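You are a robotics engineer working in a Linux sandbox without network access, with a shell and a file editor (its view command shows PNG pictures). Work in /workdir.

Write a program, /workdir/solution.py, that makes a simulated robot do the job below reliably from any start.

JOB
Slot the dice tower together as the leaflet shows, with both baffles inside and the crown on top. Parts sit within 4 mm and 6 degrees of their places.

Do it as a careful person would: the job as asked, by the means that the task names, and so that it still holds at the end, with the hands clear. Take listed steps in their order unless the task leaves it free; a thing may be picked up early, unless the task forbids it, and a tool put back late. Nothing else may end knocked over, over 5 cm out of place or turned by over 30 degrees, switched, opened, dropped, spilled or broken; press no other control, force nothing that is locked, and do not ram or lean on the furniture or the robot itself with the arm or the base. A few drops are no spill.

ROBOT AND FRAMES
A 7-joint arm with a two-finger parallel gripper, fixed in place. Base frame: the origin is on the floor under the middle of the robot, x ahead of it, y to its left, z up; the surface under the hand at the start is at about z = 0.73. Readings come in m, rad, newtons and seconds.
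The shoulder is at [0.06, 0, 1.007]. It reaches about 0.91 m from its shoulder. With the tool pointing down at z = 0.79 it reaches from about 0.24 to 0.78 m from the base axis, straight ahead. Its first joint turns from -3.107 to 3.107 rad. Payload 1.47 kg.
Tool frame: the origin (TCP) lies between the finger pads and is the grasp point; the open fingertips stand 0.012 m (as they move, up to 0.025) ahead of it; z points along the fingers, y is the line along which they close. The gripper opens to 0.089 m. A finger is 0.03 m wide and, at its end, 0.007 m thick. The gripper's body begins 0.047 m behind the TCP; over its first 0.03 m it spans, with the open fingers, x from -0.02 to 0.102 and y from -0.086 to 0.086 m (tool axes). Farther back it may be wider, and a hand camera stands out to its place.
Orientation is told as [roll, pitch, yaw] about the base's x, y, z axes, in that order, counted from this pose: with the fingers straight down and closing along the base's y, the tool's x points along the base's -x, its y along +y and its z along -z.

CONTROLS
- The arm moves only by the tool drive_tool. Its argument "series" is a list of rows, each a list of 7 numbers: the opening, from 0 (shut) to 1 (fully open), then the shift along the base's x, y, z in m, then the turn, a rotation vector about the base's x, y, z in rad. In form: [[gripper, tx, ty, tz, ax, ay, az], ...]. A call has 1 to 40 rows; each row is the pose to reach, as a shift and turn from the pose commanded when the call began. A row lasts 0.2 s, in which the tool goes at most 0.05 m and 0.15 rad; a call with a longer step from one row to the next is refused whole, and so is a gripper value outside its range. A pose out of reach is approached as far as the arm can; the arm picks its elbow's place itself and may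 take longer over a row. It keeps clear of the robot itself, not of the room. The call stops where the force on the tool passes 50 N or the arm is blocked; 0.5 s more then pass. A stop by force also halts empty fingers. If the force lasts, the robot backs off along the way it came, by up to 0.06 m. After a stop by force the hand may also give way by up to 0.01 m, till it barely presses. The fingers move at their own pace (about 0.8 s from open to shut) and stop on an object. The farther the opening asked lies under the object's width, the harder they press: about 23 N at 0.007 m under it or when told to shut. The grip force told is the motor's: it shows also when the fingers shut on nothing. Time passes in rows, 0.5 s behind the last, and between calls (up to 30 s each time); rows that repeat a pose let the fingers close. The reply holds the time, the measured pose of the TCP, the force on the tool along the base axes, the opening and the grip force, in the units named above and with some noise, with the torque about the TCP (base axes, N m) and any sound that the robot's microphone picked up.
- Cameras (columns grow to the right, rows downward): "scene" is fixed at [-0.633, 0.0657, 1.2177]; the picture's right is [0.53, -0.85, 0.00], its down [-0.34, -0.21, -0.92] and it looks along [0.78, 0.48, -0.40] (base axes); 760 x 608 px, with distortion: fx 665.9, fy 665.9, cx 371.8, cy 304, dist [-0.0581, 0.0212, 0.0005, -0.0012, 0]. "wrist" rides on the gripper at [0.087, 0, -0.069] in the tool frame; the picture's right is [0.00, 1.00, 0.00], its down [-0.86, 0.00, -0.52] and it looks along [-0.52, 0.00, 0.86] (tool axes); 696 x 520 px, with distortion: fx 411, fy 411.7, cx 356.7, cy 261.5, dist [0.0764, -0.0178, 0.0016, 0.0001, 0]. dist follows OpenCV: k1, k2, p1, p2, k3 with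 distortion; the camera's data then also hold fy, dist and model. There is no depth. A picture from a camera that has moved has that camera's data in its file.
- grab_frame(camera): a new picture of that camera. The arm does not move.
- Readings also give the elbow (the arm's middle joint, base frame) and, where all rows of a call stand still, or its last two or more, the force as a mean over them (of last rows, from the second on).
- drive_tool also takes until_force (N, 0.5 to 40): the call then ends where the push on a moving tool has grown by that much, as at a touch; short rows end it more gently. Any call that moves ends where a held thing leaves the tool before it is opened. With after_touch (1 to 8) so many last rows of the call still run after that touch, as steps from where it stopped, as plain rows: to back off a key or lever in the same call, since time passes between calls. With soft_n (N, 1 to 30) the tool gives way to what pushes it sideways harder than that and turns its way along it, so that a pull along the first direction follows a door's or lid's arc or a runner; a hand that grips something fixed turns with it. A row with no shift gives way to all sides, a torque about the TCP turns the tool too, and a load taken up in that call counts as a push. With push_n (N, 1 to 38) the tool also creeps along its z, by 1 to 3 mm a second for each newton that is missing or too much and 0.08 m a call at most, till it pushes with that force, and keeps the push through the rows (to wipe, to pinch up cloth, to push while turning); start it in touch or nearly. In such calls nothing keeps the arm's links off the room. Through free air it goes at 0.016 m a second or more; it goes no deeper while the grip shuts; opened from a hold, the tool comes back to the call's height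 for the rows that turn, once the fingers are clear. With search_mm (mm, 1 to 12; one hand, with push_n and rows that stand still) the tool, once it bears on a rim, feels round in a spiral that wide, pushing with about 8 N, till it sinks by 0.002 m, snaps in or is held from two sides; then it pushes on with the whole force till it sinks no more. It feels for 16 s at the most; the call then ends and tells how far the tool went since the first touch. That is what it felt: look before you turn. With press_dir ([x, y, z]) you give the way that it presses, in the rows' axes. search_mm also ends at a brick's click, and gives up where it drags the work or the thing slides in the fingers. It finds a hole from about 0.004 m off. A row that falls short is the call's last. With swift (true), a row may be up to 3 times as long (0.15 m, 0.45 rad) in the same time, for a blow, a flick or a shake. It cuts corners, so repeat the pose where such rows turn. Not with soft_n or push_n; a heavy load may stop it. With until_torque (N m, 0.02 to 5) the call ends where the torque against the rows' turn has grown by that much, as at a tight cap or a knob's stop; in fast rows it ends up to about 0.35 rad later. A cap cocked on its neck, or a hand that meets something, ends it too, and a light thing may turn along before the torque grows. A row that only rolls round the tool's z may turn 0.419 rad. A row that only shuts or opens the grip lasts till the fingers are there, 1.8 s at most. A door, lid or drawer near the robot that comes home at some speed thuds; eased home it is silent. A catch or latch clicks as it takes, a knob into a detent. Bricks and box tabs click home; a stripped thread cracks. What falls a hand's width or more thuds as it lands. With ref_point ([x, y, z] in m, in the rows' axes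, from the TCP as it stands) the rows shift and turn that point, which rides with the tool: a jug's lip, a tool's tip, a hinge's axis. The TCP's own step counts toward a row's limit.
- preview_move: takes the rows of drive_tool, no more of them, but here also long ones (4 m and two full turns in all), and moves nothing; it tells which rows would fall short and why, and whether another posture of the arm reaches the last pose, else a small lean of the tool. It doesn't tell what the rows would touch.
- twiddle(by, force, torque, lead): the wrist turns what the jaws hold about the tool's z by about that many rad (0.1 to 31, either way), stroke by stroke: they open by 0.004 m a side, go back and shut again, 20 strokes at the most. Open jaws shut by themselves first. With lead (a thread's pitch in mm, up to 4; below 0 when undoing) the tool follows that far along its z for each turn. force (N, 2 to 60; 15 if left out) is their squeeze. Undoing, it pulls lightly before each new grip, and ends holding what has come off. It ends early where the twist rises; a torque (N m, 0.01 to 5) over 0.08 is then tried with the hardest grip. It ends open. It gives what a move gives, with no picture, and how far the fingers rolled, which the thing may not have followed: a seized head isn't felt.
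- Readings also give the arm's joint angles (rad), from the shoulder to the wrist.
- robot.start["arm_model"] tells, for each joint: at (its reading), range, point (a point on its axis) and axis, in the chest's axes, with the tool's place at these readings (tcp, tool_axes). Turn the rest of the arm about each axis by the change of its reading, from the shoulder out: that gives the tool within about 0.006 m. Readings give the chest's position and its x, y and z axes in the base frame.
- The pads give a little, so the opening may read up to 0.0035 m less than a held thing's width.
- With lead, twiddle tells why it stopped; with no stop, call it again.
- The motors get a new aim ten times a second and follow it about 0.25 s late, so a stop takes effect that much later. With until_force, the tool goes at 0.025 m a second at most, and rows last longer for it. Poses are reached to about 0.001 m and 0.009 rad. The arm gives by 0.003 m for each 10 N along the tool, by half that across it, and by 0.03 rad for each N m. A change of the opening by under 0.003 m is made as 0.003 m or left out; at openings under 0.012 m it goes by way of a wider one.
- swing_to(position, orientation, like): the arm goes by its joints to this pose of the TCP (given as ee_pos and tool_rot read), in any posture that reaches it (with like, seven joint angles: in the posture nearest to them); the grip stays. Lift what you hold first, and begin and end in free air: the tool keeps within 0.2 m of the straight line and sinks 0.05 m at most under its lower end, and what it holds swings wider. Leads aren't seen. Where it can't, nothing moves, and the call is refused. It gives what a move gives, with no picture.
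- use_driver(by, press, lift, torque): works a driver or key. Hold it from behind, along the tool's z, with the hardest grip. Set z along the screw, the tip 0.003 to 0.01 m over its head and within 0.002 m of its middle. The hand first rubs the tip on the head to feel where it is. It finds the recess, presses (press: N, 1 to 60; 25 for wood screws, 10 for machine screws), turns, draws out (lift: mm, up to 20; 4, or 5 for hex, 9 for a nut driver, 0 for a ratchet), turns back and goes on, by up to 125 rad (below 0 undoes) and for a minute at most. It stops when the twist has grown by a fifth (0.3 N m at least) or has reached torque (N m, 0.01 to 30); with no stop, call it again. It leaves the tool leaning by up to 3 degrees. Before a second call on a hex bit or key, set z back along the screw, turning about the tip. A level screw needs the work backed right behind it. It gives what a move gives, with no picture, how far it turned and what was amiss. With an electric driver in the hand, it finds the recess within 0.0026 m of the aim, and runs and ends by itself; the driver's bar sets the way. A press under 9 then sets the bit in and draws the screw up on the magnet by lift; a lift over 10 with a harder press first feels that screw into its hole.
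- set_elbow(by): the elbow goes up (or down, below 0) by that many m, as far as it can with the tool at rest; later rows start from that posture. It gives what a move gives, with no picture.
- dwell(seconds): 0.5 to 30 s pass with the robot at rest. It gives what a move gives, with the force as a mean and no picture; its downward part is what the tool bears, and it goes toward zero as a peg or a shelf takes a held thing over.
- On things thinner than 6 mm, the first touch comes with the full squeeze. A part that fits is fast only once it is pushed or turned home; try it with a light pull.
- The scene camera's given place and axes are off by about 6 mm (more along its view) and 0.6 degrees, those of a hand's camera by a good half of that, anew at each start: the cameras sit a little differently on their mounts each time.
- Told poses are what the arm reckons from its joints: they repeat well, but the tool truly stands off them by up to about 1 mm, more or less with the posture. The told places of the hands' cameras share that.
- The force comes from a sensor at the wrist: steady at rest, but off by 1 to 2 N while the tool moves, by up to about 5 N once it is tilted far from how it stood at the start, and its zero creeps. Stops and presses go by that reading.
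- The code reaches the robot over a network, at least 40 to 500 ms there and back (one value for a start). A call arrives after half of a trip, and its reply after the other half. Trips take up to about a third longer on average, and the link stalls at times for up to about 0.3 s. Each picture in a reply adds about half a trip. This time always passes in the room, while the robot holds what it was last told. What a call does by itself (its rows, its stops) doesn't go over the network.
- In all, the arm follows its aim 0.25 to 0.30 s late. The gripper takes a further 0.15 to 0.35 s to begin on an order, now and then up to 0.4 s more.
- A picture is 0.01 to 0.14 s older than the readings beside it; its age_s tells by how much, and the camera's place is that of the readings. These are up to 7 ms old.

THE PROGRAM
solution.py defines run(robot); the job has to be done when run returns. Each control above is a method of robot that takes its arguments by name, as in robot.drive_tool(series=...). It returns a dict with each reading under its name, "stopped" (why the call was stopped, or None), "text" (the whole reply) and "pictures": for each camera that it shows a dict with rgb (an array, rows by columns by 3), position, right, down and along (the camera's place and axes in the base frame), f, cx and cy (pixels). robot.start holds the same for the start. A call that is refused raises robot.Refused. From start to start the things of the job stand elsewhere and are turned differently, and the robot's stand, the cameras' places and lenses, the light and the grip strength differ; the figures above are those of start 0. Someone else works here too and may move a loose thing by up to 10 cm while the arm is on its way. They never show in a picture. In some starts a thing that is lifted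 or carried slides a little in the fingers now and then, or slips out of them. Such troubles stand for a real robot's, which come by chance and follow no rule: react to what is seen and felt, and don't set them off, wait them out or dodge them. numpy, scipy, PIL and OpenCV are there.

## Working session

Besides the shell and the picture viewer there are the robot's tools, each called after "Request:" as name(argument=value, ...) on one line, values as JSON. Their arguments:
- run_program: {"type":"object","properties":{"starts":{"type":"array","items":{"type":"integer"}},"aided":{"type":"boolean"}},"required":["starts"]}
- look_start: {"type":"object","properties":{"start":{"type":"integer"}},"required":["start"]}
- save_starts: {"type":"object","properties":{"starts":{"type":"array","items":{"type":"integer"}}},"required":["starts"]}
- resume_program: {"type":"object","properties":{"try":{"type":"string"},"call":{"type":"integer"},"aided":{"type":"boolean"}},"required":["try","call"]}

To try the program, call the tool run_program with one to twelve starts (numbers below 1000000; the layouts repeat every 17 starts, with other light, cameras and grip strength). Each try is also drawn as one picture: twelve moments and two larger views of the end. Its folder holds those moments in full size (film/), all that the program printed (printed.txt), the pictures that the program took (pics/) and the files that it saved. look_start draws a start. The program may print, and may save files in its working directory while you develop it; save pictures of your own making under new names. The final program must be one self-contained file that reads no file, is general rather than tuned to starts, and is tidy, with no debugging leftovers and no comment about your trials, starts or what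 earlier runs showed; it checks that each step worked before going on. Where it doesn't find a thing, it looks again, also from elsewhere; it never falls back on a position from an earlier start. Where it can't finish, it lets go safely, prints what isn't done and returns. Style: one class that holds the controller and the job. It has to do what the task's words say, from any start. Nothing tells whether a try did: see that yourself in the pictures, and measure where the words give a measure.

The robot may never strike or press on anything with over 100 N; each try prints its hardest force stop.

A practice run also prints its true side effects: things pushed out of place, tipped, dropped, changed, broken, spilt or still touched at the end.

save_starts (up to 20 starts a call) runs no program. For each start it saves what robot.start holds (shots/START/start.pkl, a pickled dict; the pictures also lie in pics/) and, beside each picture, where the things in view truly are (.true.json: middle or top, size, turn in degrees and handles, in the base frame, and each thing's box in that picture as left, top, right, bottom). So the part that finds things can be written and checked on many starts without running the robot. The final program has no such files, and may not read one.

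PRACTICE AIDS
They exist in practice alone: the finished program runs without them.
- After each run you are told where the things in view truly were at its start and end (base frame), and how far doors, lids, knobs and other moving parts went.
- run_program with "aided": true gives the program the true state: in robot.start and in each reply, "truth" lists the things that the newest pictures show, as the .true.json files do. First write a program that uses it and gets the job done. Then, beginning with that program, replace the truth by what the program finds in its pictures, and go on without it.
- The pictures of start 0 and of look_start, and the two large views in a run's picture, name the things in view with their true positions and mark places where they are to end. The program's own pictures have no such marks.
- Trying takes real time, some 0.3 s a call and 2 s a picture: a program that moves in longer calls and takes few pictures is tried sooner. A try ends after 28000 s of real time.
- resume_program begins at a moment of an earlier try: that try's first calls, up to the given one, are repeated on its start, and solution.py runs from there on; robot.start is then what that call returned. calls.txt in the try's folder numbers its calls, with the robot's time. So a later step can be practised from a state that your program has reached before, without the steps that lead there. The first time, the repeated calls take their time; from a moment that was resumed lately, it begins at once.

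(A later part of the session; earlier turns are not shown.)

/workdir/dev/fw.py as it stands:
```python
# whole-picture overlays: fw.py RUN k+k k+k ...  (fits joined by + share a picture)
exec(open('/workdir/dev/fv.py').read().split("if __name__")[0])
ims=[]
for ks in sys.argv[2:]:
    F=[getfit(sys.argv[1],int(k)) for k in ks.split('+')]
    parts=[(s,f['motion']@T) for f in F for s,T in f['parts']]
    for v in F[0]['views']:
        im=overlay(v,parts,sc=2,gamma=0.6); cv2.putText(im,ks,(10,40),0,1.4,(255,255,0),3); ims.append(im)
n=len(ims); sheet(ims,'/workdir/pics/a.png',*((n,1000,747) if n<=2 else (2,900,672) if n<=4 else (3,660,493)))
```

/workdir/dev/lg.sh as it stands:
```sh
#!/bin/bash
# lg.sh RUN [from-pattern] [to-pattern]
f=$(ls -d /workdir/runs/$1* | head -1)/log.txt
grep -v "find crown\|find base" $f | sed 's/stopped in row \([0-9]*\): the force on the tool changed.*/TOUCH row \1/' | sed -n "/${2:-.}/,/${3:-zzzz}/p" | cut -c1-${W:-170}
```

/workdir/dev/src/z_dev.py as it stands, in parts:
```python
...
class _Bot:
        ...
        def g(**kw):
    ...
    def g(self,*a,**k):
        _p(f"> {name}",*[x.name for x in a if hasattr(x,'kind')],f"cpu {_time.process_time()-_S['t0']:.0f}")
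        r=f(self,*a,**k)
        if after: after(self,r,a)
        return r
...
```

Request:
run_program(starts=[17,18,19,20,21,22,23,24])

```text
start 17: the program ran to its end; ended at 718 s after 276 calls; force stops 0; side effects: none; picture: runs/013_start17/film.png
truly, at the start (base frame, m): dice tower base middle [-0.013, 0.594, 0.772], turned 89.0 degrees; slotted side wall middle [-0.186, 0.62, 0.844], turned 0.0 degrees; slotted side wall middle [0.244, 0.621, 0.844], turned 0.0 degrees; yellow baffle middle [-0.185, 0.438, 0.76], turned 0.0 degrees; yellow baffle middle [0.245, 0.439, 0.76], turned 0.0 degrees; blue end panel middle [-0.186, 0.55, 0.832], turned 0.0 degrees; red end panel middle [0.244, 0.551, 0.806], turned 0.0 degrees; tower crown middle [0.11, 0.357, 0.755], turned -122.0 degrees; green felt board middle [0.029, 0.54, 0.742], turned 0.0 degrees
truly, at the end (base frame, m): dice tower base middle [0.027, 0.595, 0.772], turned -179.0 degrees; slotted side wall middle [0.082, 0.557, 0.856], turned -180.0 degrees; slotted side wall middle [0.082, 0.635, 0.856], turned -179.0 degrees; yellow baffle middle [0.07, 0.596, 0.839], turned -179.0 degrees; yellow baffle middle [0.094, 0.597, 0.887], turned -179.0 degrees; blue end panel middle [0.117, 0.596, 0.867], turned -179.0 degrees; red end panel middle [0.047, 0.595, 0.893], turned -180.0 degrees; tower crown middle [0.082, 0.596, 0.964], turned -179.0 degrees; dice tower leaflet middle [-0.044, 0.849, 0.863], turned 3.0 degrees; green felt board middle [0.029, 0.54, 0.742], turned 0.0 degrees
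truly, parts that move: red mailer left inner wall turns from 90 (shut) to 0 (open) degrees: 0 at the start, 0 to 0 on the way, 0 at the end; red mailer left wall top turns from 90 (shut) to 0 (open) degrees: 0 at the start, 0 to 0 on the way, 0 at the end; red mailer left outer wall turns from 90 (shut) to 0 (open) degrees: -0 at the start, -0 to -0 on the way, -0 at the end; red mailer left front ear turns from 90 (shut) to 0 (open) degrees: -0 at the start, -0 to -0 on the way, -0 at the end; red mailer left back ear turns from 90 (shut) to 0 (open) degrees: 0 at the start, 0 to 0 on the way, 0 at the end; red mailer left lid wing turns from 90 (shut) to 0 (open) degrees: 0 at the start, 0 to 0 on the way, 0 at the end
cpu 104 calls 276 pics 89

start 18: the program ran to its end; ended at 850 s after 284 calls; force stops 0; side effects: none; picture: runs/013_start18/film.png
truly, at the start (base frame, m): dice tower base middle [0.065, 0.645, 0.772], turned 0.0 degrees; slotted side wall middle [-0.15, 0.669, 0.844], turned 0.0 degrees; slotted side wall middle [0.28, 0.671, 0.844], turned 0.0 degrees; yellow baffle middle [-0.149, 0.487, 0.76], turned 0.0 degrees; yellow baffle middle [0.281, 0.489, 0.76], turned 0.0 degrees; blue end panel middle [-0.15, 0.599, 0.832], turned 0.0 degrees; red end panel middle [0.28, 0.601, 0.806], turned 0.0 degrees; tower crown middle [0.002, 0.42, 0.755], turned -117.0 degrees; green felt board middle [0.065, 0.59, 0.742], turned 0.0 degrees; red mailer left inner wall middle [0.477, 0.502, 0.731], turned to 0.0 degrees (shut 90.0, open 0.0)
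truly, at the end (base frame, m): dice tower base middle [0.078, 0.601, 0.772], turned 166.0 degrees; slotted side wall middle [0.122, 0.549, 0.856], turned 166.0 degrees; slotted side wall middle [0.141, 0.625, 0.856], turned 166.0 degrees; yellow baffle middle [0.12, 0.59, 0.839], turned 166.0 degrees; yellow baffle middle [0.143, 0.584, 0.887], turned 166.0 degrees; blue end panel middle [0.165, 0.58, 0.867], turned 166.0 degrees; red end panel middle [0.098, 0.595, 0.893], turned 166.0 degrees; tower crown middle [0.132, 0.587, 0.964], turned 166.0 degrees; green felt board middle [0.065, 0.59, 0.742], turned 0.0 degrees; dice tower leaflet middle [0.003, 0.903, 0.863], turned 0.0 degrees
truly, parts that move: red mailer left inner wall turns from 90 (shut) to 0 (open) degrees: 0 at the start, 0 to 0 on the way, 0 at the end; red mailer left wall top turns from 90 (shut) to 0 (open) degrees: 0 at the start, 0 to 0 on the way, 0 at the end; red mailer left lid wing turns from 90 (shut) to 0 (open) degrees: 0 at the start, 0 to 0 on the way, 0 at the end; red mailer left outer wall turns from 90 (shut) to 0 (open) degrees: -0 at the start, -0 to -0 on the way, -0 at the end
cpu 111 calls 284 pics 91

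start 19: the program ran to its end; ended at 643 s after 197 calls; force stops 0; side effects: none; picture: runs/013_start19/film.png
truly, at the start (base frame, m): dice tower base middle [0.008, 0.65, 0.772], turned 0.0 degrees; slotted side wall middle [-0.207, 0.675, 0.844], turned 0.0 degrees; slotted side wall middle [0.223, 0.675, 0.844], turned 0.0 degrees; yellow baffle middle [-0.207, 0.493, 0.76], turned 0.0 degrees; yellow baffle middle [0.223, 0.493, 0.76], turned 0.0 degrees; blue end panel middle [-0.207, 0.605, 0.832], turned 0.0 degrees; red end panel middle [0.223, 0.605, 0.806], turned 0.0 degrees; tower crown middle [0.073, 0.42, 0.755], turned 24.0 degrees; red mailer left front ear middle [0.512, 0.411, 0.731], turned to -0.0 degrees (shut 90.0, open 0.0); red mailer left inner wall middle [0.426, 0.502, 0.731], turned to 0.0 degrees (shut 90.0, open 0.0); red mailer left wall top middle [0.463, 0.502, 0.731], turned to 0.0 degrees (shut 90.0, open 0.0); red mailer left outer wall middle [0.501, 0.502, 0.731], turned to -0.0 degrees (shut 90.0, open 0.0); red mailer front wall middle [0.633, 0.41, 0.731], turned to 0.0 degrees (shut 90.0, open 0.0); red mailer middle [0.633, 0.503, 0.731], turned 0.0 degrees; red mailer left back ear middle [0.512, 0.594, 0.731], turned to 0.0 degrees (shut 90.0, open 0.0)
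truly, at the end (base frame, m): dice tower base middle [0.011, 0.62, 0.772], turned 180.0 degrees; slotted side wall middle [0.069, 0.58, 0.857], turned -180.0 degrees; slotted side wall middle [0.066, 0.659, 0.856], turned -180.0 degrees; yellow baffle middle [0.055, 0.62, 0.84], turned -177.0 degrees; yellow baffle middle [0.08, 0.619, 0.888], turned -178.0 degrees; blue end panel middle [-0.06, 0.599, 0.799], turned 0.0 degrees; red end panel middle [0.223, 0.605, 0.806], turned 0.0 degrees; tower crown middle [0.073, 0.42, 0.755], turned 24.0 degrees; green felt board middle [0.008, 0.595, 0.742], turned 0.0 degrees; red mailer left inner wall middle [0.426, 0.502, 0.731], turned to 0.0 degrees (shut 90.0, open 0.0); dice tower leaflet middle [0.0, 0.908, 0.863], turned -1.0 degrees; red mailer left wall top middle [0.463, 0.502, 0.731], turned to 0.0 degrees (shut 90.0, open 0.0)
truly, parts that move: red mailer left front ear turns from 90 (shut) to 0 (open) degrees: -0 at the start, -0 to -0 on the way, -0 at the end; red mailer left inner wall turns from 90 (shut) to 0 (open) degrees: 0 at the start, 0 to 0 on the way, 0 at the end; red mailer left wall top turns from 90 (shut) to 0 (open) degrees: 0 at the start, 0 to 0 on the way, 0 at the end; red mailer left outer wall turns from 90 (shut) to 0 (open) degrees: -0 at the start, -0 to -0 on the way, -0 at the end; red mailer front wall turns from 90 (shut) to 0 (open) degrees: 0 at the start, 0 to 0 on the way, 0 at the end; red mailer left back ear turns from 90 (shut) to 0 (open) degrees: 0 at the start, 0 to 0 on the way, 0 at the end; red mailer left lid wing turns from 90 (shut) to 0 (open) degrees: 0 at the start, 0 to 0 on the way, 0 at the end
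the blue end panel slipped out of the fingers
ure(f"the {plate.name} isn't in its rack")
<run_path>.Failure: the blue end panel isn't in its rack

cpu 134 calls 197 pics 67

start 20: the program ran to its end; ended at 765 s after 284 calls; force stops 0; side effects: none; picture: runs/013_start20/film.png
truly, at the start (base frame, m): dice tower base middle [0.063, 0.535, 0.772], turned 0.0 degrees; slotted side wall middle [-0.152, 0.562, 0.844], turned 0.0 degrees; slotted side wall middle [0.278, 0.558, 0.844], turned 0.0 degrees; yellow baffle middle [-0.153, 0.38, 0.76], turned 0.0 degrees; yellow baffle middle [0.277, 0.376, 0.76], turned 0.0 degrees; blue end panel middle [-0.152, 0.492, 0.832], turned 0.0 degrees; red end panel middle [0.278, 0.488, 0.806], turned 0.0 degrees; tower crown middle [0.048, 0.34, 0.755], turned 9.0 degrees; green felt board middle [0.063, 0.48, 0.742], turned 0.0 degrees
truly, at the end (base frame, m): dice tower base middle [0.064, 0.535, 0.772], turned 165.0 degrees; slotted side wall middle [0.107, 0.483, 0.856], turned 165.0 degrees; slotted side wall middle [0.127, 0.558, 0.856], turned 165.0 degrees; yellow baffle middle [0.106, 0.524, 0.839], turned 165.0 degrees; yellow baffle middle [0.129, 0.518, 0.887], turned 165.0 degrees; blue end panel middle [0.151, 0.512, 0.867], turned 165.0 degrees; red end panel middle [0.084, 0.53, 0.893], turned 165.0 degrees; tower crown middle [0.117, 0.52, 0.964], turned 165.0 degrees; dice tower leaflet middle [0.142, 0.779, 0.863], turned -1.0 degrees; green felt board middle [0.062, 0.48, 0.742], turned 0.0 degrees; blue card deck middle [0.458, 0.58, 0.739], turned 4.0 degrees; red mailer left inner wall middle [0.477, 0.402, 0.731], turned to 0.0 degrees (shut 90.0, open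 0.0)
truly, parts that move: red mailer left inner wall turns from 90 (shut) to 0 (open) degrees: 0 at the start, 0 to 0 on the way, 0 at the end; red mailer left wall top turns from 90 (shut) to 0 (open) degrees: 0 at the start, 0 to 0 on the way, 0 at the end; red mailer left back ear turns from 90 (shut) to 0 (open) degrees: 0 at the start, 0 to 0 on the way, 0 at the end; red mailer left outer wall turns from 90 (shut) to 0 (open) degrees: -0 at the start, -0 to -0 on the way, -0 at the end; red mailer left lid wing turns from 90 (shut) to 0 (open) degrees: 0 at the start, 0 to 0 on the way, 0 at the end; red mailer left front ear turns from 90 (shut) to 0 (open) degrees: -0 at the start, -0 to -0 on the way, -0 at the end
cpu 110 calls 284 pics 90

start 21: the program ran to its end; ended at 655 s after 249 calls; force stops 0; side effects: none; picture: runs/013_start21/film.png
truly, at the start (base frame, m): dice tower base middle [0.076, 0.615, 0.772], turned -176.0 degrees; slotted side wall middle [-0.103, 0.574, 0.844], turned 4.0 degrees; slotted side wall middle [0.327, 0.601, 0.844], turned 4.0 degrees; yellow baffle middle [-0.091, 0.393, 0.76], turned 4.0 degrees; yellow baffle middle [0.338, 0.419, 0.76], turned 4.0 degrees; blue end panel middle [-0.098, 0.504, 0.832], turned 4.0 degrees; red end panel middle [0.331, 0.531, 0.806], turned 4.0 degrees; tower crown middle [0.209, 0.399, 0.755], turned 106.0 degrees; green felt board middle [0.117, 0.508, 0.742], turned 4.0 degrees
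truly, at the end (base frame, m): dice tower base middle [0.111, 0.577, 0.772], turned 169.0 degrees; slotted side wall middle [0.158, 0.529, 0.856], turned 169.0 degrees; slotted side wall middle [0.172, 0.605, 0.856], turned 169.0 degrees; yellow baffle middle [0.153, 0.569, 0.839], turned 169.0 degrees; yellow baffle middle [0.177, 0.565, 0.887], turned 169.0 degrees; blue end panel middle [0.2, 0.561, 0.867], turned -11.0 degrees; red end panel middle [0.131, 0.574, 0.893], turned 169.0 degrees; tower crown middle [0.165, 0.566, 0.964], turned 169.0 degrees; green felt board middle [0.117, 0.507, 0.742], turned 4.0 degrees; dice tower leaflet middle [0.106, 0.833, 0.863], turned 3.0 degrees; blue card deck middle [0.508, 0.63, 0.739], turned 4.0 degrees; red mailer left inner wall middle [0.527, 0.452, 0.731], turned to 0.0 degrees (shut 90.0, open 0.0)
truly, parts that move: red mailer left inner wall turns from 90 (shut) to 0 (open) degrees: 0 at the start, 0 to 0 on the way, 0 at the end; red mailer left wall top turns from 90 (shut) to 0 (open) degrees: 0 at the start, 0 to 0 on the way, 0 at the end; red mailer left outer wall turns from 90 (shut) to 0 (open) degrees: -0 at the start, -0 to -0 on the way, -0 at the end; red mailer left back ear turns from 90 (shut) to 0 (open) degrees: 0 at the start, 0 to 0 on the way, 0 at the end; red mailer left lid wing turns from 90 (shut) to 0 (open) degrees: 0 at the start, 0 to 0 on the way, 0 at the end; red mailer left front ear turns from 90 (shut) to 0 (open) degrees: -0 at the start, -0 to -0 on the way, -0 at the end
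cpu 102 calls 249 pics 83

start 22: the program ran to its end; ended at 806 s after 267 calls; force stops 0; side effects: none; picture: runs/013_start22/film.png
truly, at the start (base frame, m): dice tower base middle [0.057, 0.637, 0.772], turned 0.0 degrees; slotted side wall middle [-0.159, 0.661, 0.844], turned 0.0 degrees; slotted side wall middle [0.271, 0.664, 0.844], turned 0.0 degrees; yellow baffle middle [-0.157, 0.479, 0.76], turned 0.0 degrees; yellow baffle middle [0.273, 0.482, 0.76], turned 0.0 degrees; blue end panel middle [-0.158, 0.591, 0.832], turned 0.0 degrees; red end panel middle [0.272, 0.594, 0.806], turned 0.0 degrees; tower crown middle [0.019, 0.482, 0.755], turned 86.0 degrees; green felt board middle [0.057, 0.582, 0.742], turned 0.0 degrees; dice tower leaflet middle [-0.015, 0.898, 0.863], turned 2.0 degrees
truly, at the end (base frame, m): dice tower base middle [0.073, 0.607, 0.772], turned 166.0 degrees; slotted side wall middle [0.117, 0.557, 0.856], turned 166.0 degrees; slotted side wall middle [0.135, 0.632, 0.856], turned 166.0 degrees; yellow baffle middle [0.115, 0.597, 0.839], turned -13.0 degrees; yellow baffle middle [0.138, 0.592, 0.887], turned 167.0 degrees; blue end panel middle [0.16, 0.586, 0.867], turned 167.0 degrees; red end panel middle [0.092, 0.603, 0.893], turned 167.0 degrees; tower crown middle [0.126, 0.595, 0.964], turned 166.0 degrees; green felt board middle [0.057, 0.582, 0.742], turned 0.0 degrees; blue card deck middle [0.408, 0.68, 0.739], turned 4.0 degrees; red mailer left inner wall middle [0.427, 0.502, 0.731], turned to 0.0 degrees (shut 90.0, open 0.0); dice tower leaflet middle [-0.015, 0.898, 0.863], turned 2.0 degrees
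truly, parts that move: red mailer left inner wall turns from 90 (shut) to 0 (open) degrees: 0 at the start, 0 to 0 on the way, 0 at the end; red mailer left wall top turns from 90 (shut) to 0 (open) degrees: 0 at the start, 0 to 0 on the way, 0 at the end; red mailer left outer wall turns from 90 (shut) to 0 (open) degrees: -0 at the start, -0 to -0 on the way, -0 at the end; red mailer left back ear turns from 90 (shut) to 0 (open) degrees: 0 at the start, 0 to 0 on the way, 0 at the end; red mailer left lid wing turns from 90 (shut) to 0 (open) degrees: 0 at the start, 0 to 0 on the way, 0 at the end; red mailer lid turns from 90 (shut) to 0 (open) degrees: -0 at the start, -0 to -0 on the way, -0 at the end
cpu 96 calls 267 pics 88

start 23: the program ran to its end; ended at 790 s after 267 calls; force stops 0; side effects: none; picture: runs/013_start23/film.png
truly, at the start (base frame, m): dice tower base middle [0.053, 0.621, 0.772], turned 166.0 degrees; slotted side wall middle [-0.144, 0.616, 0.844], turned 0.0 degrees; slotted side wall middle [0.286, 0.619, 0.844], turned 0.0 degrees; yellow baffle middle [-0.142, 0.434, 0.76], turned 0.0 degrees; yellow baffle middle [0.288, 0.437, 0.76], turned 0.0 degrees; blue end panel middle [-0.143, 0.546, 0.832], turned 0.0 degrees; red end panel middle [0.287, 0.549, 0.806], turned 0.0 degrees; tower crown middle [0.146, 0.355, 0.755], turned 134.0 degrees; green felt board middle [0.072, 0.537, 0.742], turned 0.0 degrees
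truly, at the end (base frame, m): dice tower base middle [0.07, 0.593, 0.772], turned 166.0 degrees; slotted side wall middle [0.114, 0.541, 0.856], turned 166.0 degrees; slotted side wall middle [0.133, 0.618, 0.856], turned 166.0 degrees; yellow baffle middle [0.112, 0.582, 0.839], turned 166.0 degrees; yellow baffle middle [0.135, 0.576, 0.887], turned 166.0 degrees; blue end panel middle [0.157, 0.571, 0.867], turned 166.0 degrees; red end panel middle [0.09, 0.587, 0.893], turned 166.0 degrees; tower crown middle [0.124, 0.58, 0.964], turned -14.0 degrees; dice tower leaflet middle [0.13, 0.849, 0.863], turned -3.0 degrees; green felt board middle [0.072, 0.537, 0.742], turned 0.0 degrees; blue card deck middle [0.458, 0.63, 0.739], turned 4.0 degrees; red mailer left inner wall middle [0.477, 0.452, 0.731], turned to 0.0 degrees (shut 90.0, open 0.0); red mailer left wall top middle [0.513, 0.452, 0.731], turned to 0.0 degrees (shut 90.0, open 0.0)
truly, parts that move: red mailer left inner wall turns from 90 (shut) to 0 (open) degrees: 0 at the start, 0 to 0 on the way, 0 at the end; red mailer left wall top turns from 90 (shut) to 0 (open) degrees: 0 at the start, 0 to 0 on the way, 0 at the end; red mailer left outer wall turns from 90 (shut) to 0 (open) degrees: -0 at the start, -0 to -0 on the way, -0 at the end; red mailer left front ear turns from 90 (shut) to 0 (open) degrees: -0 at the start, -0 to -0 on the way, -0 at the end; red mailer left back ear turns from 90 (shut) to 0 (open) degrees: 0 at the start, 0 to 0 on the way, 0 at the end; red mailer left lid wing turns from 90 (shut) to 0 (open) degrees: 0 at the start, 0 to 0 on the way, 0 at the end
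cpu 100 calls 267 pics 86

start 24: the program ran to its end; ended at 680 s after 264 calls; force stops 0; side effects: none; picture: runs/013_start24/film.png
truly, at the start (base frame, m): dice tower base middle [0.076, 0.615, 0.772], turned 0.0 degrees; slotted side wall middle [-0.138, 0.642, 0.844], turned 0.0 degrees; slotted side wall middle [0.292, 0.638, 0.844], turned 0.0 degrees; yellow baffle middle [-0.14, 0.46, 0.76], turned 0.0 degrees; yellow baffle middle [0.29, 0.456, 0.76], turned 0.0 degrees; blue end panel middle [-0.139, 0.572, 0.832], turned 0.0 degrees; red end panel middle [0.291, 0.568, 0.806], turned 0.0 degrees; tower crown middle [0.121, 0.473, 0.755], turned -42.0 degrees; green felt board middle [0.076, 0.56, 0.742], turned 0.0 degrees
truly, at the end (base frame, m): dice tower base middle [0.104, 0.629, 0.772], turned 0.0 degrees; slotted side wall middle [0.05, 0.668, 0.856], turned 0.0 degrees; slotted side wall middle [0.049, 0.591, 0.856], turned 0.0 degrees; yellow baffle middle [0.037, 0.63, 0.887], turned -1.0 degrees; yellow baffle middle [0.061, 0.629, 0.839], turned 179.0 degrees; blue end panel middle [0.014, 0.63, 0.867], turned 179.0 degrees; red end panel middle [0.084, 0.629, 0.893], turned 180.0 degrees; tower crown middle [0.05, 0.629, 0.964], turned 0.0 degrees; green felt board middle [0.076, 0.56, 0.742], turned 0.0 degrees; dice tower leaflet middle [0.014, 0.879, 0.863], turned -5.0 degrees
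truly, parts that move: red mailer left inner wall turns from 90 (shut) to 0 (open) degrees: 0 at the start, 0 to 0 on the way, 0 at the end; red mailer left wall top turns from 90 (shut) to 0 (open) degrees: 0 at the start, 0 to 0 on the way, 0 at the end; red mailer left back ear turns from 90 (shut) to 0 (open) degrees: 0 at the start, 0 to 0 on the way, 0 at the end; red mailer left lid wing turns from 90 (shut) to 0 (open) degrees: 0 at the start, 0 to 0 on the way, 0 at the end; red mailer left outer wall turns from 90 (shut) to 0 (open) degrees: -0 at the start, -0 to -0 on the way, -0 at the end; red mailer left front ear turns from 90 (shut) to 0 (open) degrees: -0 at the start, -0 to -0 on the way, -0 at the end
cpu 90 calls 264 pics 86
```

```bash
cd /workdir/dev; python3 br.py 013; ./lg.sh 013_start19 "set_part blue" "SETBACK" | cut -c1-190
```

```text
013_start17 SURVEY SET_DOWN |firsid stop[-18] stop[-18] stop[-20] |secsid |uppbaf slide(1,-10,-1°) slide(-2,6,-0°) |lowbaf slide(-4,-8,1°) |bluend off:second[0.9,2.8,-0.9] |redend |cro END 7 max 2.4 t718
013_start18 SURVEY SET_DOWN |firsid slide(1,-14,0°) SET_DOWN slide(-2,-4,-2°) |secsid off:second[0.7,4.7,0.5] STRAIGHTENsecsid |uppbaf |lowbaf |bluend slide(0,-6,0°) weak:fit271 align second=0.49 off:first[0.9,-5.3,-0.1] STRAIGHTENfirsid |redend weak:fit328 align second=0.44 |cro END 7 max 1.8 t849
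013_start19 SURVEY slide(-10,-32,9°) SET_DOWN slide(-3,-6,4°) SET_DOWN |firsid slide(-0,-4,-2°) |secsid slide(0,-5,5°) |uppbaf |lowbaf |bluend !!the blue end panel slipped out of the fingers!! SURVEY weak:fit272 find_plate blue=0.13 !!!<run_path>.Failure: the blue end panel isn't in its rack END 4 max 1.2 t626
013_start20 SURVEY SET_DOWN |firsid |secsid |uppbaf stop[-4] |lowbaf |bluend off:second[0.9,5.9,-0.7] STRAIGHTENsecsid |redend |cro END 7 max 1.6 t765
013_start21 SURVEY SET_DOWN |firsid |secsid |uppbaf |lowbaf |bluend |redend |cro END 7 max 2.0 t655
013_start22 SURVEY weak:fit0 find_board board=0.37 SET_DOWN |firsid |secsid |uppbaf |lowbaf |bluend weak:fit268 align second=0.42 off:first[1.2,-5.0,-0.6] STRAIGHTENfirsid |redend |cro END 7 max 2.1 t805
013_start23 SURVEY SET_DOWN |firsid |secsid slide(-1,-10,-0°) |uppbaf |lowbaf |bluend weak:fit257 align second=0.41 off:first[0.5,-4.7,-1.1] STRAIGHTENfirsid |redend |cro END 7 max 1.6 t790
013_start24 SURVEY SET_DOWN |firsid |secsid |uppbaf |lowbaf |bluend off:first[-0.2,3.6,-1.3] STRAIGHTENfirsid |redend |cro stop[-5] stop[5] END 7 max 1.9 t680
> set_part blue end panel cpu 102
> choose_grip blue end panel cpu 102
     grasp [0.0, 0.0, -22.0, 0.0, -0.0, -8.0] goal [100.9, 619.7, 961.0, 89.9, -0.1, -0.0]
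> take blue end panel cpu 103
  #165 t533 3  [129.8 643.9 1051.8] F[0.8 -0.1 0.7] w15.9 J[1.1 0.7 0.6 1.0 -0.3 1.5 0.9] sw45  
  #166 t537 14  [-206.6 595.6 967.5] F[0.7 -0.1 0.5] w15.9 J[1.5 0.7 0.8 1.3 -0.6 1.2 0.7] sw74  
    fit224 approach blue end v[55] share 0.63 n 124 step [0.13 0.23 -0.12 0.0 -0.0 -0.01]
  #168 t539 3  [-206.4 597.0 961.2] F[0.7 -0.3 0.6] w15.9 J[1.5 0.7 0.8 1.3 -0.6 1.2 0.7] sw75  
  #169 t542 13 5 [-207.1 604.7 903.1] F[0.6 -0.2 0.7] w15.9 J[1.5 0.7 0.7 1.4 -0.6 1.1 0.8] sw80  
     arrived [-0.02, -0.37, 0.15, -0.09, 0.07, 0.03]
  #170 t544 3  [-207.0 604.7 903.3] F[0.7 -0.1 0.6] w5.9 J[1.5 0.7 0.7 1.4 -0.6 1.1 0.8] sw80  
  #171 t547 10  [-206.9 604.3 933.5] F[0.6 -0.2 0.1] w5.9 J[1.5 0.7 0.8 1.3 -0.6 1.2 0.7] sw76  
     load fit225.. 75 73 73 54 52 48 45 46 40 60 change [0.8, 0.1, 0.7, -0.0, 0.1, -0.3] centre [-207.0, 605.0, 863.0]
  #174 t552 24  [-90.1 594.1 1049.8] F[0.4 -0.4 0.5] w0.0 J[1.2 0.5 0.9 1.4 -0.4 1.3 0.5] sw67 stopped in row 10: the held thing left the tool; the commanded pose is now 
  #175 t554 dwell  [-90.0 594.1 1049.8] F[0.6 -0.4 0.7] w0.0 J[1.2 0.5 0.9 1.3 -0.4 1.3 0.5] sw66  
!! SETBACK the blue end panel slipped out of the fingers
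```

View /workdir/runs/013_start19/film.png

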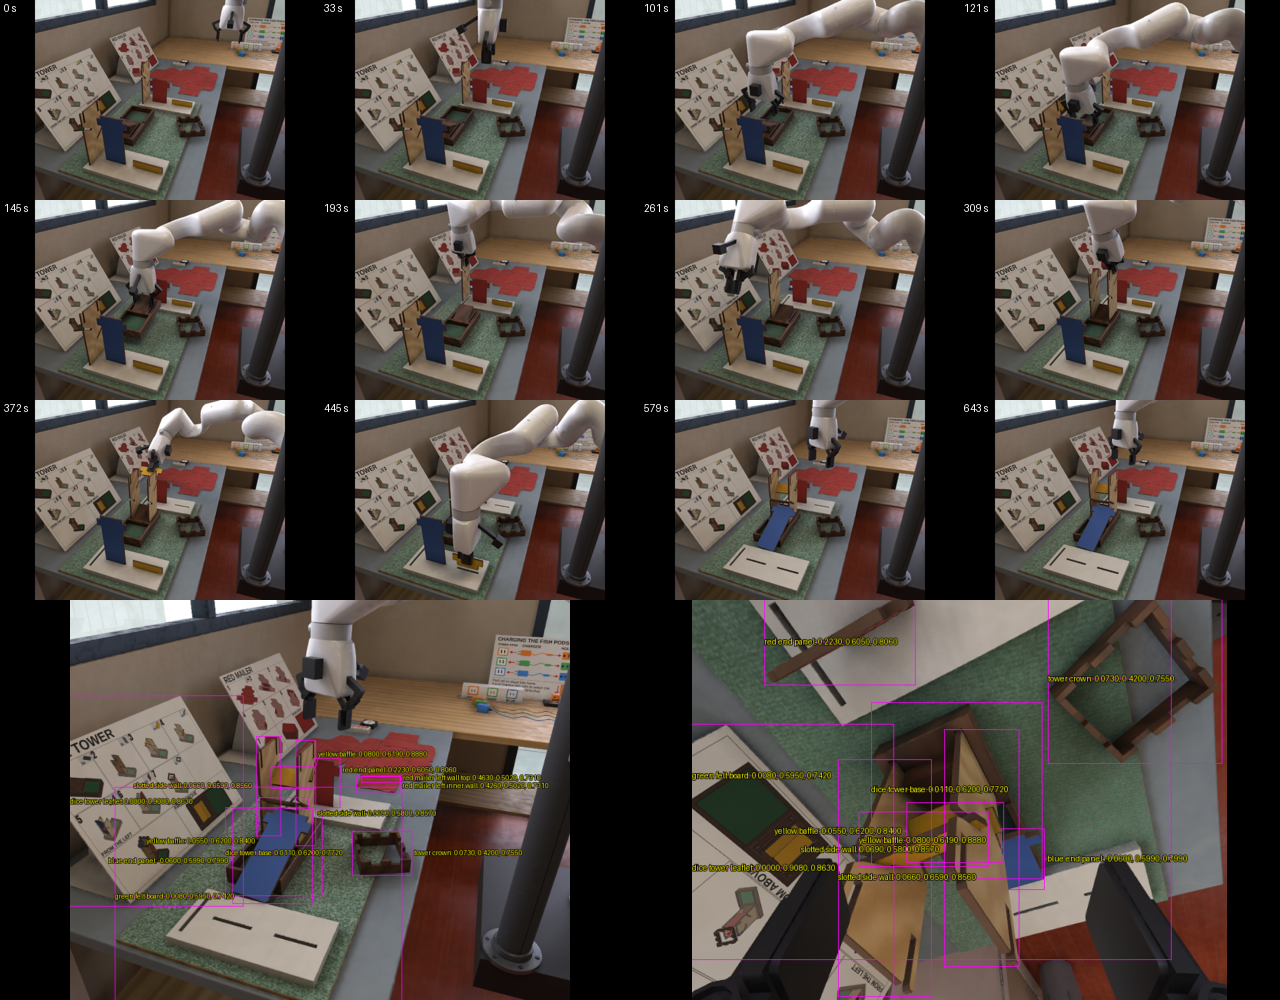

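```bash
cd /workdir/dev; W=150 ./lg.sh 013_start17 "insert first" "let_go" | grep -v "^> align\|  arrived" | sed 's/J\[.*sw[-0-9]*//' | head -48; echo; W=150 ./lg.sh 013_start24 "insert crown" "inspect_tower" | grep -v "^> align" | sed 's/J\[.*sw[-0-9]*//'; grep -h "find_board\|hand_eye" ../runs/013*/log.txt | awk '{print $2,$3,$(NF-9),$(NF-8),$(NF-7),$NF}' | grep -v "^\[" | tr '\n' ';'
```

```text
> insert first side wall cpu 45
     load fit79.. 76 75 75 75 56 47 54 52 52 65 change [-1.9, 0.5, -0.8, 0.4, 0.2, 0.1] centre [82.0, 635.0, 926.0]
    fit89 align base v[20] share 0.77 n 681 step [-0.06 -0.11 0.09 0.02 -0.03 0.03]
  #59 t177 5  [81.6 636.1 997.5] F[0.1 -0.1 -0.7] w5.9   
  #60 t183 26 7 [82.3 636.5 967.3] F[0.0 -0.1 -0.8] w5.9   
  #61 t184 3 7 [81.1 636.1 961.8] F[0.2 0.0 -0.9] w5.9   
     load fit90.. 74 76 78 76 60 49 45 41 44 60 change [-0.5, -0.0, -0.4, -0.3, -0.2, -0.2] centre [80.0, 637.0, 882.0]
    fit100 align base v[22] share 0.76 n 697 step [0.01 0.05 -0.11 0.01 -0.03 -0.01]
  #64 t187 3  [81.5 636.1 961.6] F[0.2 0.2 -0.7] w5.9   
  #65 t190 23 7 [81.4 636.3 953.5] F[-0.1 0.1 -0.3] w5.9  TOUCH row 13
  #66 t192 dwell  [81.5 636.3 953.5] F[-0.3 0.0 -0.3] w5.9   
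     NOT ARRIVED [0.22, -0.4, -17.71, 0.05, 0.03, 0.17]
  #67 t193 6  [81.3 635.2 961.6] F[0.1 -0.2 -0.8] w5.9   
     load fit101.. 78 79 79 78 53 48 46 43 41 58 change [0.2, 0.0, -0.1, -0.1, 0.2, 0.0] centre [81.0, 635.0, 882.0]
    fit111 align base v[24] share 0.79 n 641 step [0.27 -0.2 -0.15 0.01 -0.03 0.25]
  #70 t196 3  [81.6 636.2 961.9] F[0.0 -0.1 -0.8] w5.9   
  #71 t199 23 7 [81.4 636.4 953.4] F[-0.4 0.1 -0.3] w5.9  TOUCH row 13
  #72 t201 dwell  [81.3 635.9 954.1] F[0.0 0.2 -0.4] w5.9   
     NOT ARRIVED [0.05, 0.23, -18.36, 0.17, 0.27, -0.21]
  #73 t202 5  [80.7 635.2 961.9] F[0.2 0.0 -0.9] w5.9   
     load fit112.. 78 79 75 75 63 49 45 41 41 53 change [-0.0, -0.0, 0.2, -0.0, 0.1, 0.0] centre [80.0, 635.0, 882.0]
    fit122 align base v[26] share 0.80 n 648 step [-0.24 -0.04 -0.31 0.01 -0.01 0.01]
  #76 t205 3  [80.0 635.8 961.5] F[0.2 0.0 -1.0] w5.9   
  #77 t208 23 7 [81.5 635.6 954.8] F[0.8 -0.3 0.8] w5.9  TOUCH row 12
  #78 t209 dwell  [80.1 636.2 954.9] F[0.0 0.2 0.5] w5.9   
     NOT ARRIVED [-0.17, -0.05, -19.63, -0.09, -0.22, -0.14]
  #79 t211 5  [78.8 636.5 961.3] F[0.1 -0.1 -0.9] w5.9   
     load fit123.. 74 74 77 72 68 42 43 55 36 64 change [0.1, 0.4, -0.3, 0.3, -0.1, 0.4] centre [78.0, 636.0, 881.0]
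    fit133 align base v[28] share 0.80 n 644 step [0.38 -0.43 0.11 0.01 -0.02 -0.02]
  #82 t214 4  [82.2 636.7 961.2] F[0.1 0.0 -1.0] w5.9   
  #83 t219 23 7 [81.9 636.3 936.1] F[0.4 -0.5 -0.8] w5.9   
  #84 t220 2 7 [81.2 636.7 935.8] F[1.0 -0.7 -0.4] w5.9   
> let_go cpu 51

> insert crown cpu 86
     load fit333.. 56 57 59 57 29 19 27 26 25 59 change [0.3, -0.5, 0.4, -0.8, -0.3, -0.0] centre [49.0, 630.0, 1005.0]
    fit343 align second s+second s+lower ba+lower ba+blue end+red end  v[81] share 0.72 n 564 step [-0.7 1.01 -0.38 0.05 -0.0 0.04]
  #252 t654 5  [50.2 582.8 1014.9] F[0.4 -0.3 -0.5] w5.9   
  #253 t657 13 7 [50.1 582.4 1001.1] F[0.2 -0.3 -0.5] w5.9   
     arrived [0.16, 0.28, 0.17, 0.12, 0.05, -0.32]
  #254 t658 2 7 [50.1 582.5 1001.2] F[0.2 -0.4 -0.4] w5.9   
     arrived [0.16, 0.18, 0.07, 0.12, 0.04, 0.2]
     load fit344.. 63 62 62 64 32 24 24 25 25 58 change [0.0, -0.0, -0.0, 0.0, -0.0, -0.0] centre [50.0, 628.0, 982.0]
    fit354 align second s+second s+lower ba+lower ba+blue end+red end  v[83] share 0.79 n 551 step [0.25 -0.38 -0.83 0.05 -0.03 -0.17]
  #257 t661 3  [49.3 582.9 1000.9] F[0.2 -0.4 -0.4] w5.9   
  #258 t665 19 7 [49.4 583.6 985.0] F[0.2 -0.5 5.2] w5.9   
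     NOT ARRIVED [-0.13, -0.49, -4.51, 0.23, -0.12, 0.05]
> let_go cpu 88
  #259 t667 3  [49.4 583.3 985.5] F[0.2 -0.5 1.0] w15.8   
  #260 t671 15  [50.1 583.1 1045.8] F[0.2 -0.2 -0.1] w15.8   
     NOT ARRIVED [0.31, 0.18, 4.7, -0.57, 0.0, -0.0]
> inspect_tower cpu 88awk: cmd. line:1: (FILENAME=- FNR=1) fatal: attempt to access field -1
```

```bash
cd /workdir/dev; python3 fw.py 013_start22 0
```

```text
(no output)
```

View /workdir/pics/a.png

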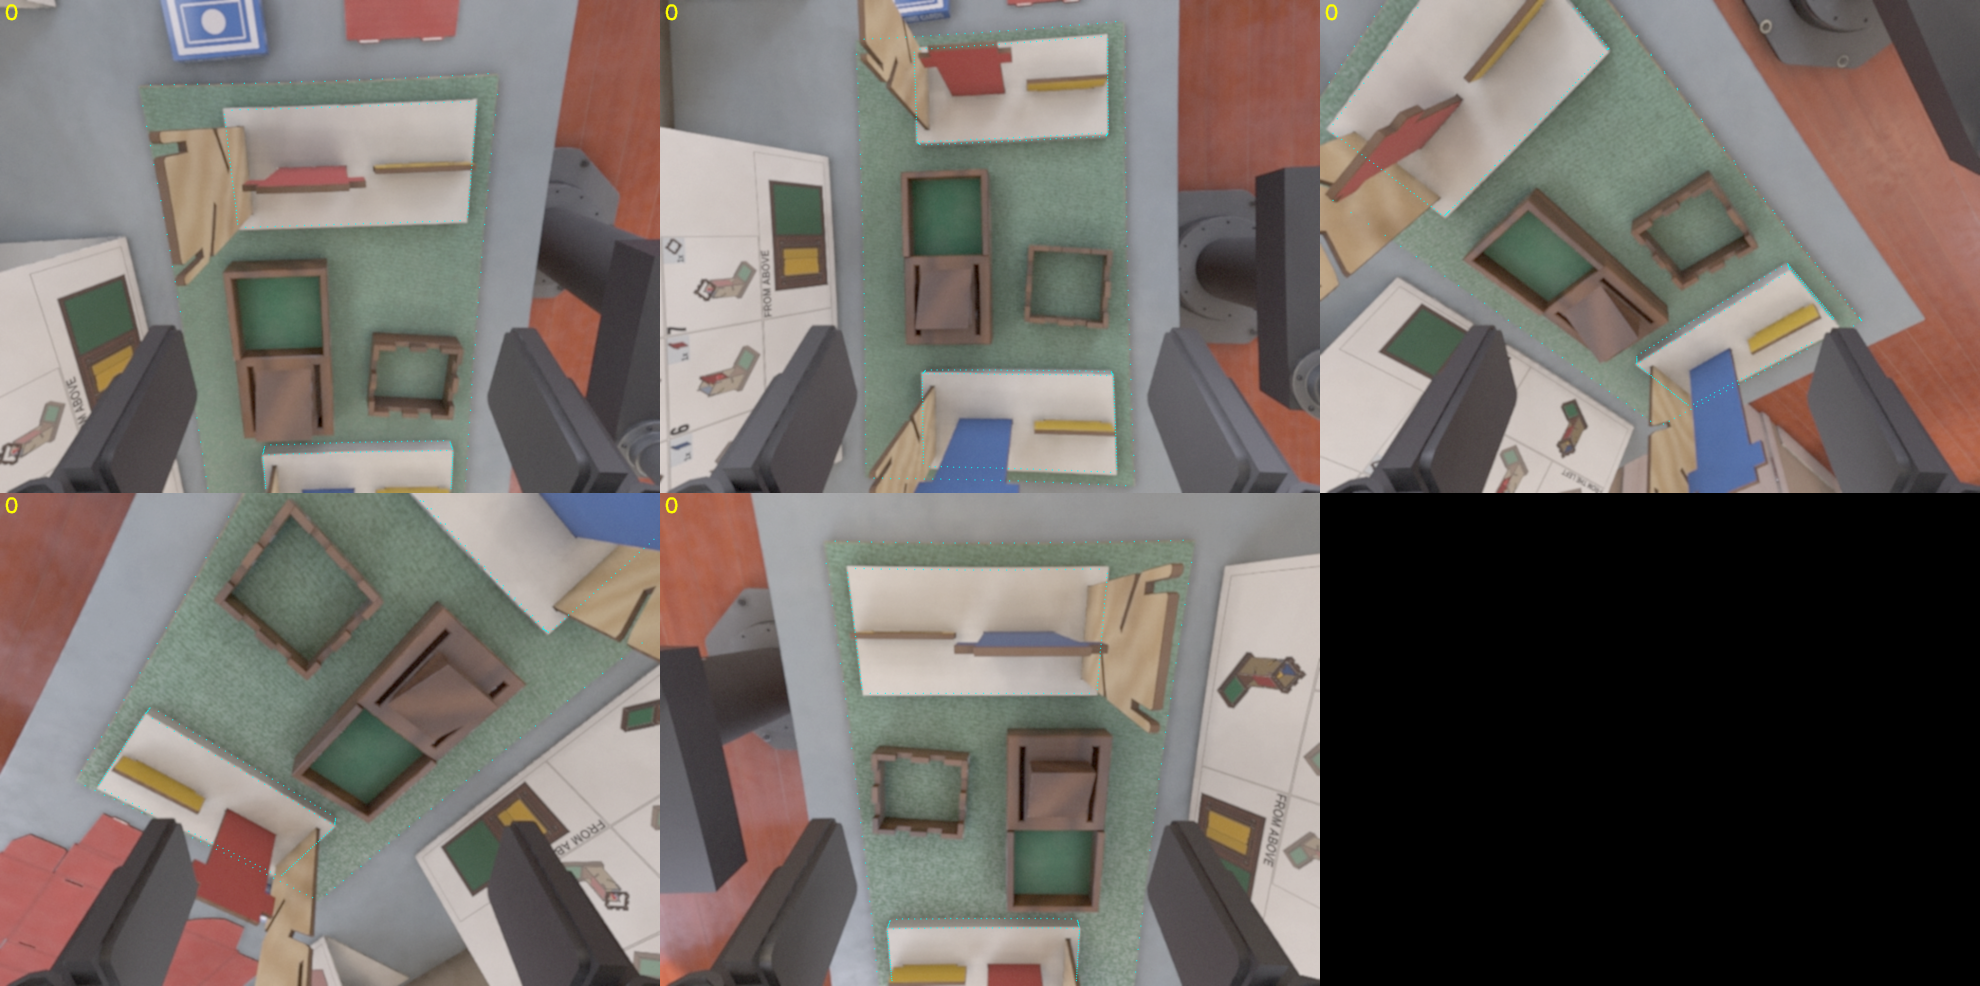

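```bash
cd /workdir/dev; cat > st.py <<'E'
import glob,re,json,sys,numpy as np,collections
np.set_printoptions(precision=2,suppress=True,linewidth=150)
lift=collections.defaultdict(list); tot=collections.defaultdict(list); fin=collections.defaultdict(list); z=[]
for run in sorted(sum([glob.glob(f'/workdir/runs/{p}*') for p in sys.argv[1:]],[])):
    part=None
    for l in open(run+'/log.txt'):
        if l.startswith('> set_part'): part=l.split()[2]; k=0; S=np.zeros(6); seen=False
        if l.startswith('     grasp') and part: g=json.loads(re.search(r'\[.*?\]',l).group(0))
        if 'load fit' in l and part:
            e=np.array(json.loads(re.search(r'change (\[.*?\])',l).group(1))); S+=e
            if k==0 and abs(e).max()<3: lift[part,round(abs(g[3]))].append(e)
            k+=1
        if l.startswith('> let_go') and part and abs(S).max()<3: tot[part].append(S.copy())
        if part and l.startswith('      '+part) and not seen:
            e=json.loads(l[l.index('['):])
            if abs(e[2])<100: fin[part].append(e); seen=True
        if l.startswith('      board'): b=json.loads(l[l.index('['):])
        if l.startswith('      base'): z.append(np.array(json.loads(l[l.index('['):]))[[2,4,5]]-[b[2],0,0]); z[-1]=np.r_[z[-1],b[2]]
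for name,D in(('lift-off change',lift),('total change',tot),('offset after setting',fin)):
    print(name)
    for k,v in D.items(): print('  ',k,len(v),np.mean(v,0),np.std(v,0))
print('base z-board z, pitch, roll, board z',np.mean(z,0),np.std(z,0))
E
python3 st.py 013
```

```text
lift-off change
   ('first', 180) 5 [ 0.26 -0.14  0.82 -0.02 -0.24 -0.18] [0.86 0.34 0.85 0.07 0.23 0.32]
   ('second', 180) 6 [ 0.37  0.05  0.12 -0.02 -0.28 -0.13] [0.59 0.36 0.74 0.11 0.35 0.29]
   ('upper', 180) 8 [-0.33  0.11  0.45  0.24 -0.15  0.19] [0.44 0.28 0.76 0.48 0.35 0.14]
   ('lower', 180) 8 [-0.16  0.01  0.59  0.26 -0.08  0.01] [0.65 0.33 0.56 0.54 0.27 0.2 ]
   ('blue', 180) 5 [-0.6   0.16  0.28 -0.02 -0.12  0.06] [0.26 0.39 0.32 0.21 0.21 0.14]
   ('red', 180) 7 [-0.36  0.09  0.71 -0.07 -0.46  0.01] [0.82 0.35 0.48 0.1  0.27 0.12]
   ('crown', 90) 3 [-0.03  0.33  0.27 -0.17  0.1  -0.07] [0.21 0.45 0.63 0.46 0.08 0.05]
   ('first', 0) 2 [-0.15 -0.25  0.6   0.1  -0.15 -0.1 ] [0.05 0.35 0.4  0.   0.05 0.  ]
   ('blue', 0) 1 [ 0.8  0.1  0.7  0.   0.1 -0.3] [0. 0. 0. 0. 0. 0.]
   ('crown', 180) 4 [-0.12  0.12  0.6  -0.05 -0.1  -0.05] [0.4  0.4  0.25 0.27 0.47 0.09]
   ('blue', 360) 1 [ 0.3  0.  -0.1  0.3 -0.4  0. ] [0. 0. 0. 0. 0. 0.]
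   ('second', 0) 1 [ 0.3  0.2  0.2  0.2  0.1 -0.2] [0. 0. 0. 0. 0. 0.]
total change
   first 6 [-0.03 -0.08  0.42  0.    0.07 -0.08] [0.42 0.38 0.45 0.13 0.17 0.2 ]
   second 7 [ 0.3   0.01 -0.31 -0.01 -0.1  -0.11] [0.66 0.46 0.61 0.11 0.09 0.15]
   blue 10 [-0.62  0.16  0.72 -0.04 -0.08  0.04] [0.51 0.37 0.4  0.25 0.49 0.16]
   red 7 [-0.54  0.09  0.99  0.04 -0.46  0.  ] [0.7  0.37 0.46 0.12 0.5  0.15]
   crown 7 [-0.01  0.04  0.36 -0.46 -0.19 -0.11] [0.36 0.47 0.46 0.37 0.36 0.18]
   upper 7 [-0.44 -0.03  1.41 -0.17 -0.57 -0.07] [0.83 0.42 0.85 0.15 1.01 0.27]
   lower 7 [-0.03  0.09  1.2   0.19  0.21  0.07] [0.52 0.34 0.47 0.67 0.49 0.25]
offset after setting
   first 8 [ 0.6   0.29 -0.62 -0.06  0.12  0.11] [0.27 0.55 0.33 0.14 0.08 0.17]
   second 8 [ 0.6   0.95 -0.2  -0.3   0.09 -0.05] [0.49 1.49 0.43 0.4  0.08 0.11]
   upper 8 [-0.06 -0.51 -0.26  0.23  0.   -0.05] [0.35 0.4  0.34 0.19 0.19 0.07]
   lower 8 [-0.12  0.06  0.58 -0.05 -0.06  0.07] [0.47 0.79 0.2  0.15 0.11 0.07]
   blue 7 [ 0.09 -0.36 -0.76  0.    0.04  0.  ] [0.44 0.67 0.6  0.13 0.15 0.22]
   red 7 [ 0.5  -0.04 -0.96 -0.26 -0.04  0.06] [0.66 1.   0.58 0.18 0.16 0.09]
   crown 7 [ 0.26  0.29 -1.8   0.04  0.03  0.03] [0.84 0.8  0.33 0.24 0.21 0.13]
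base z-board z, pitch, roll, board z [  1.25  -0.12   0.01 738.33] [0.3  0.08 0.12 1.19]
```

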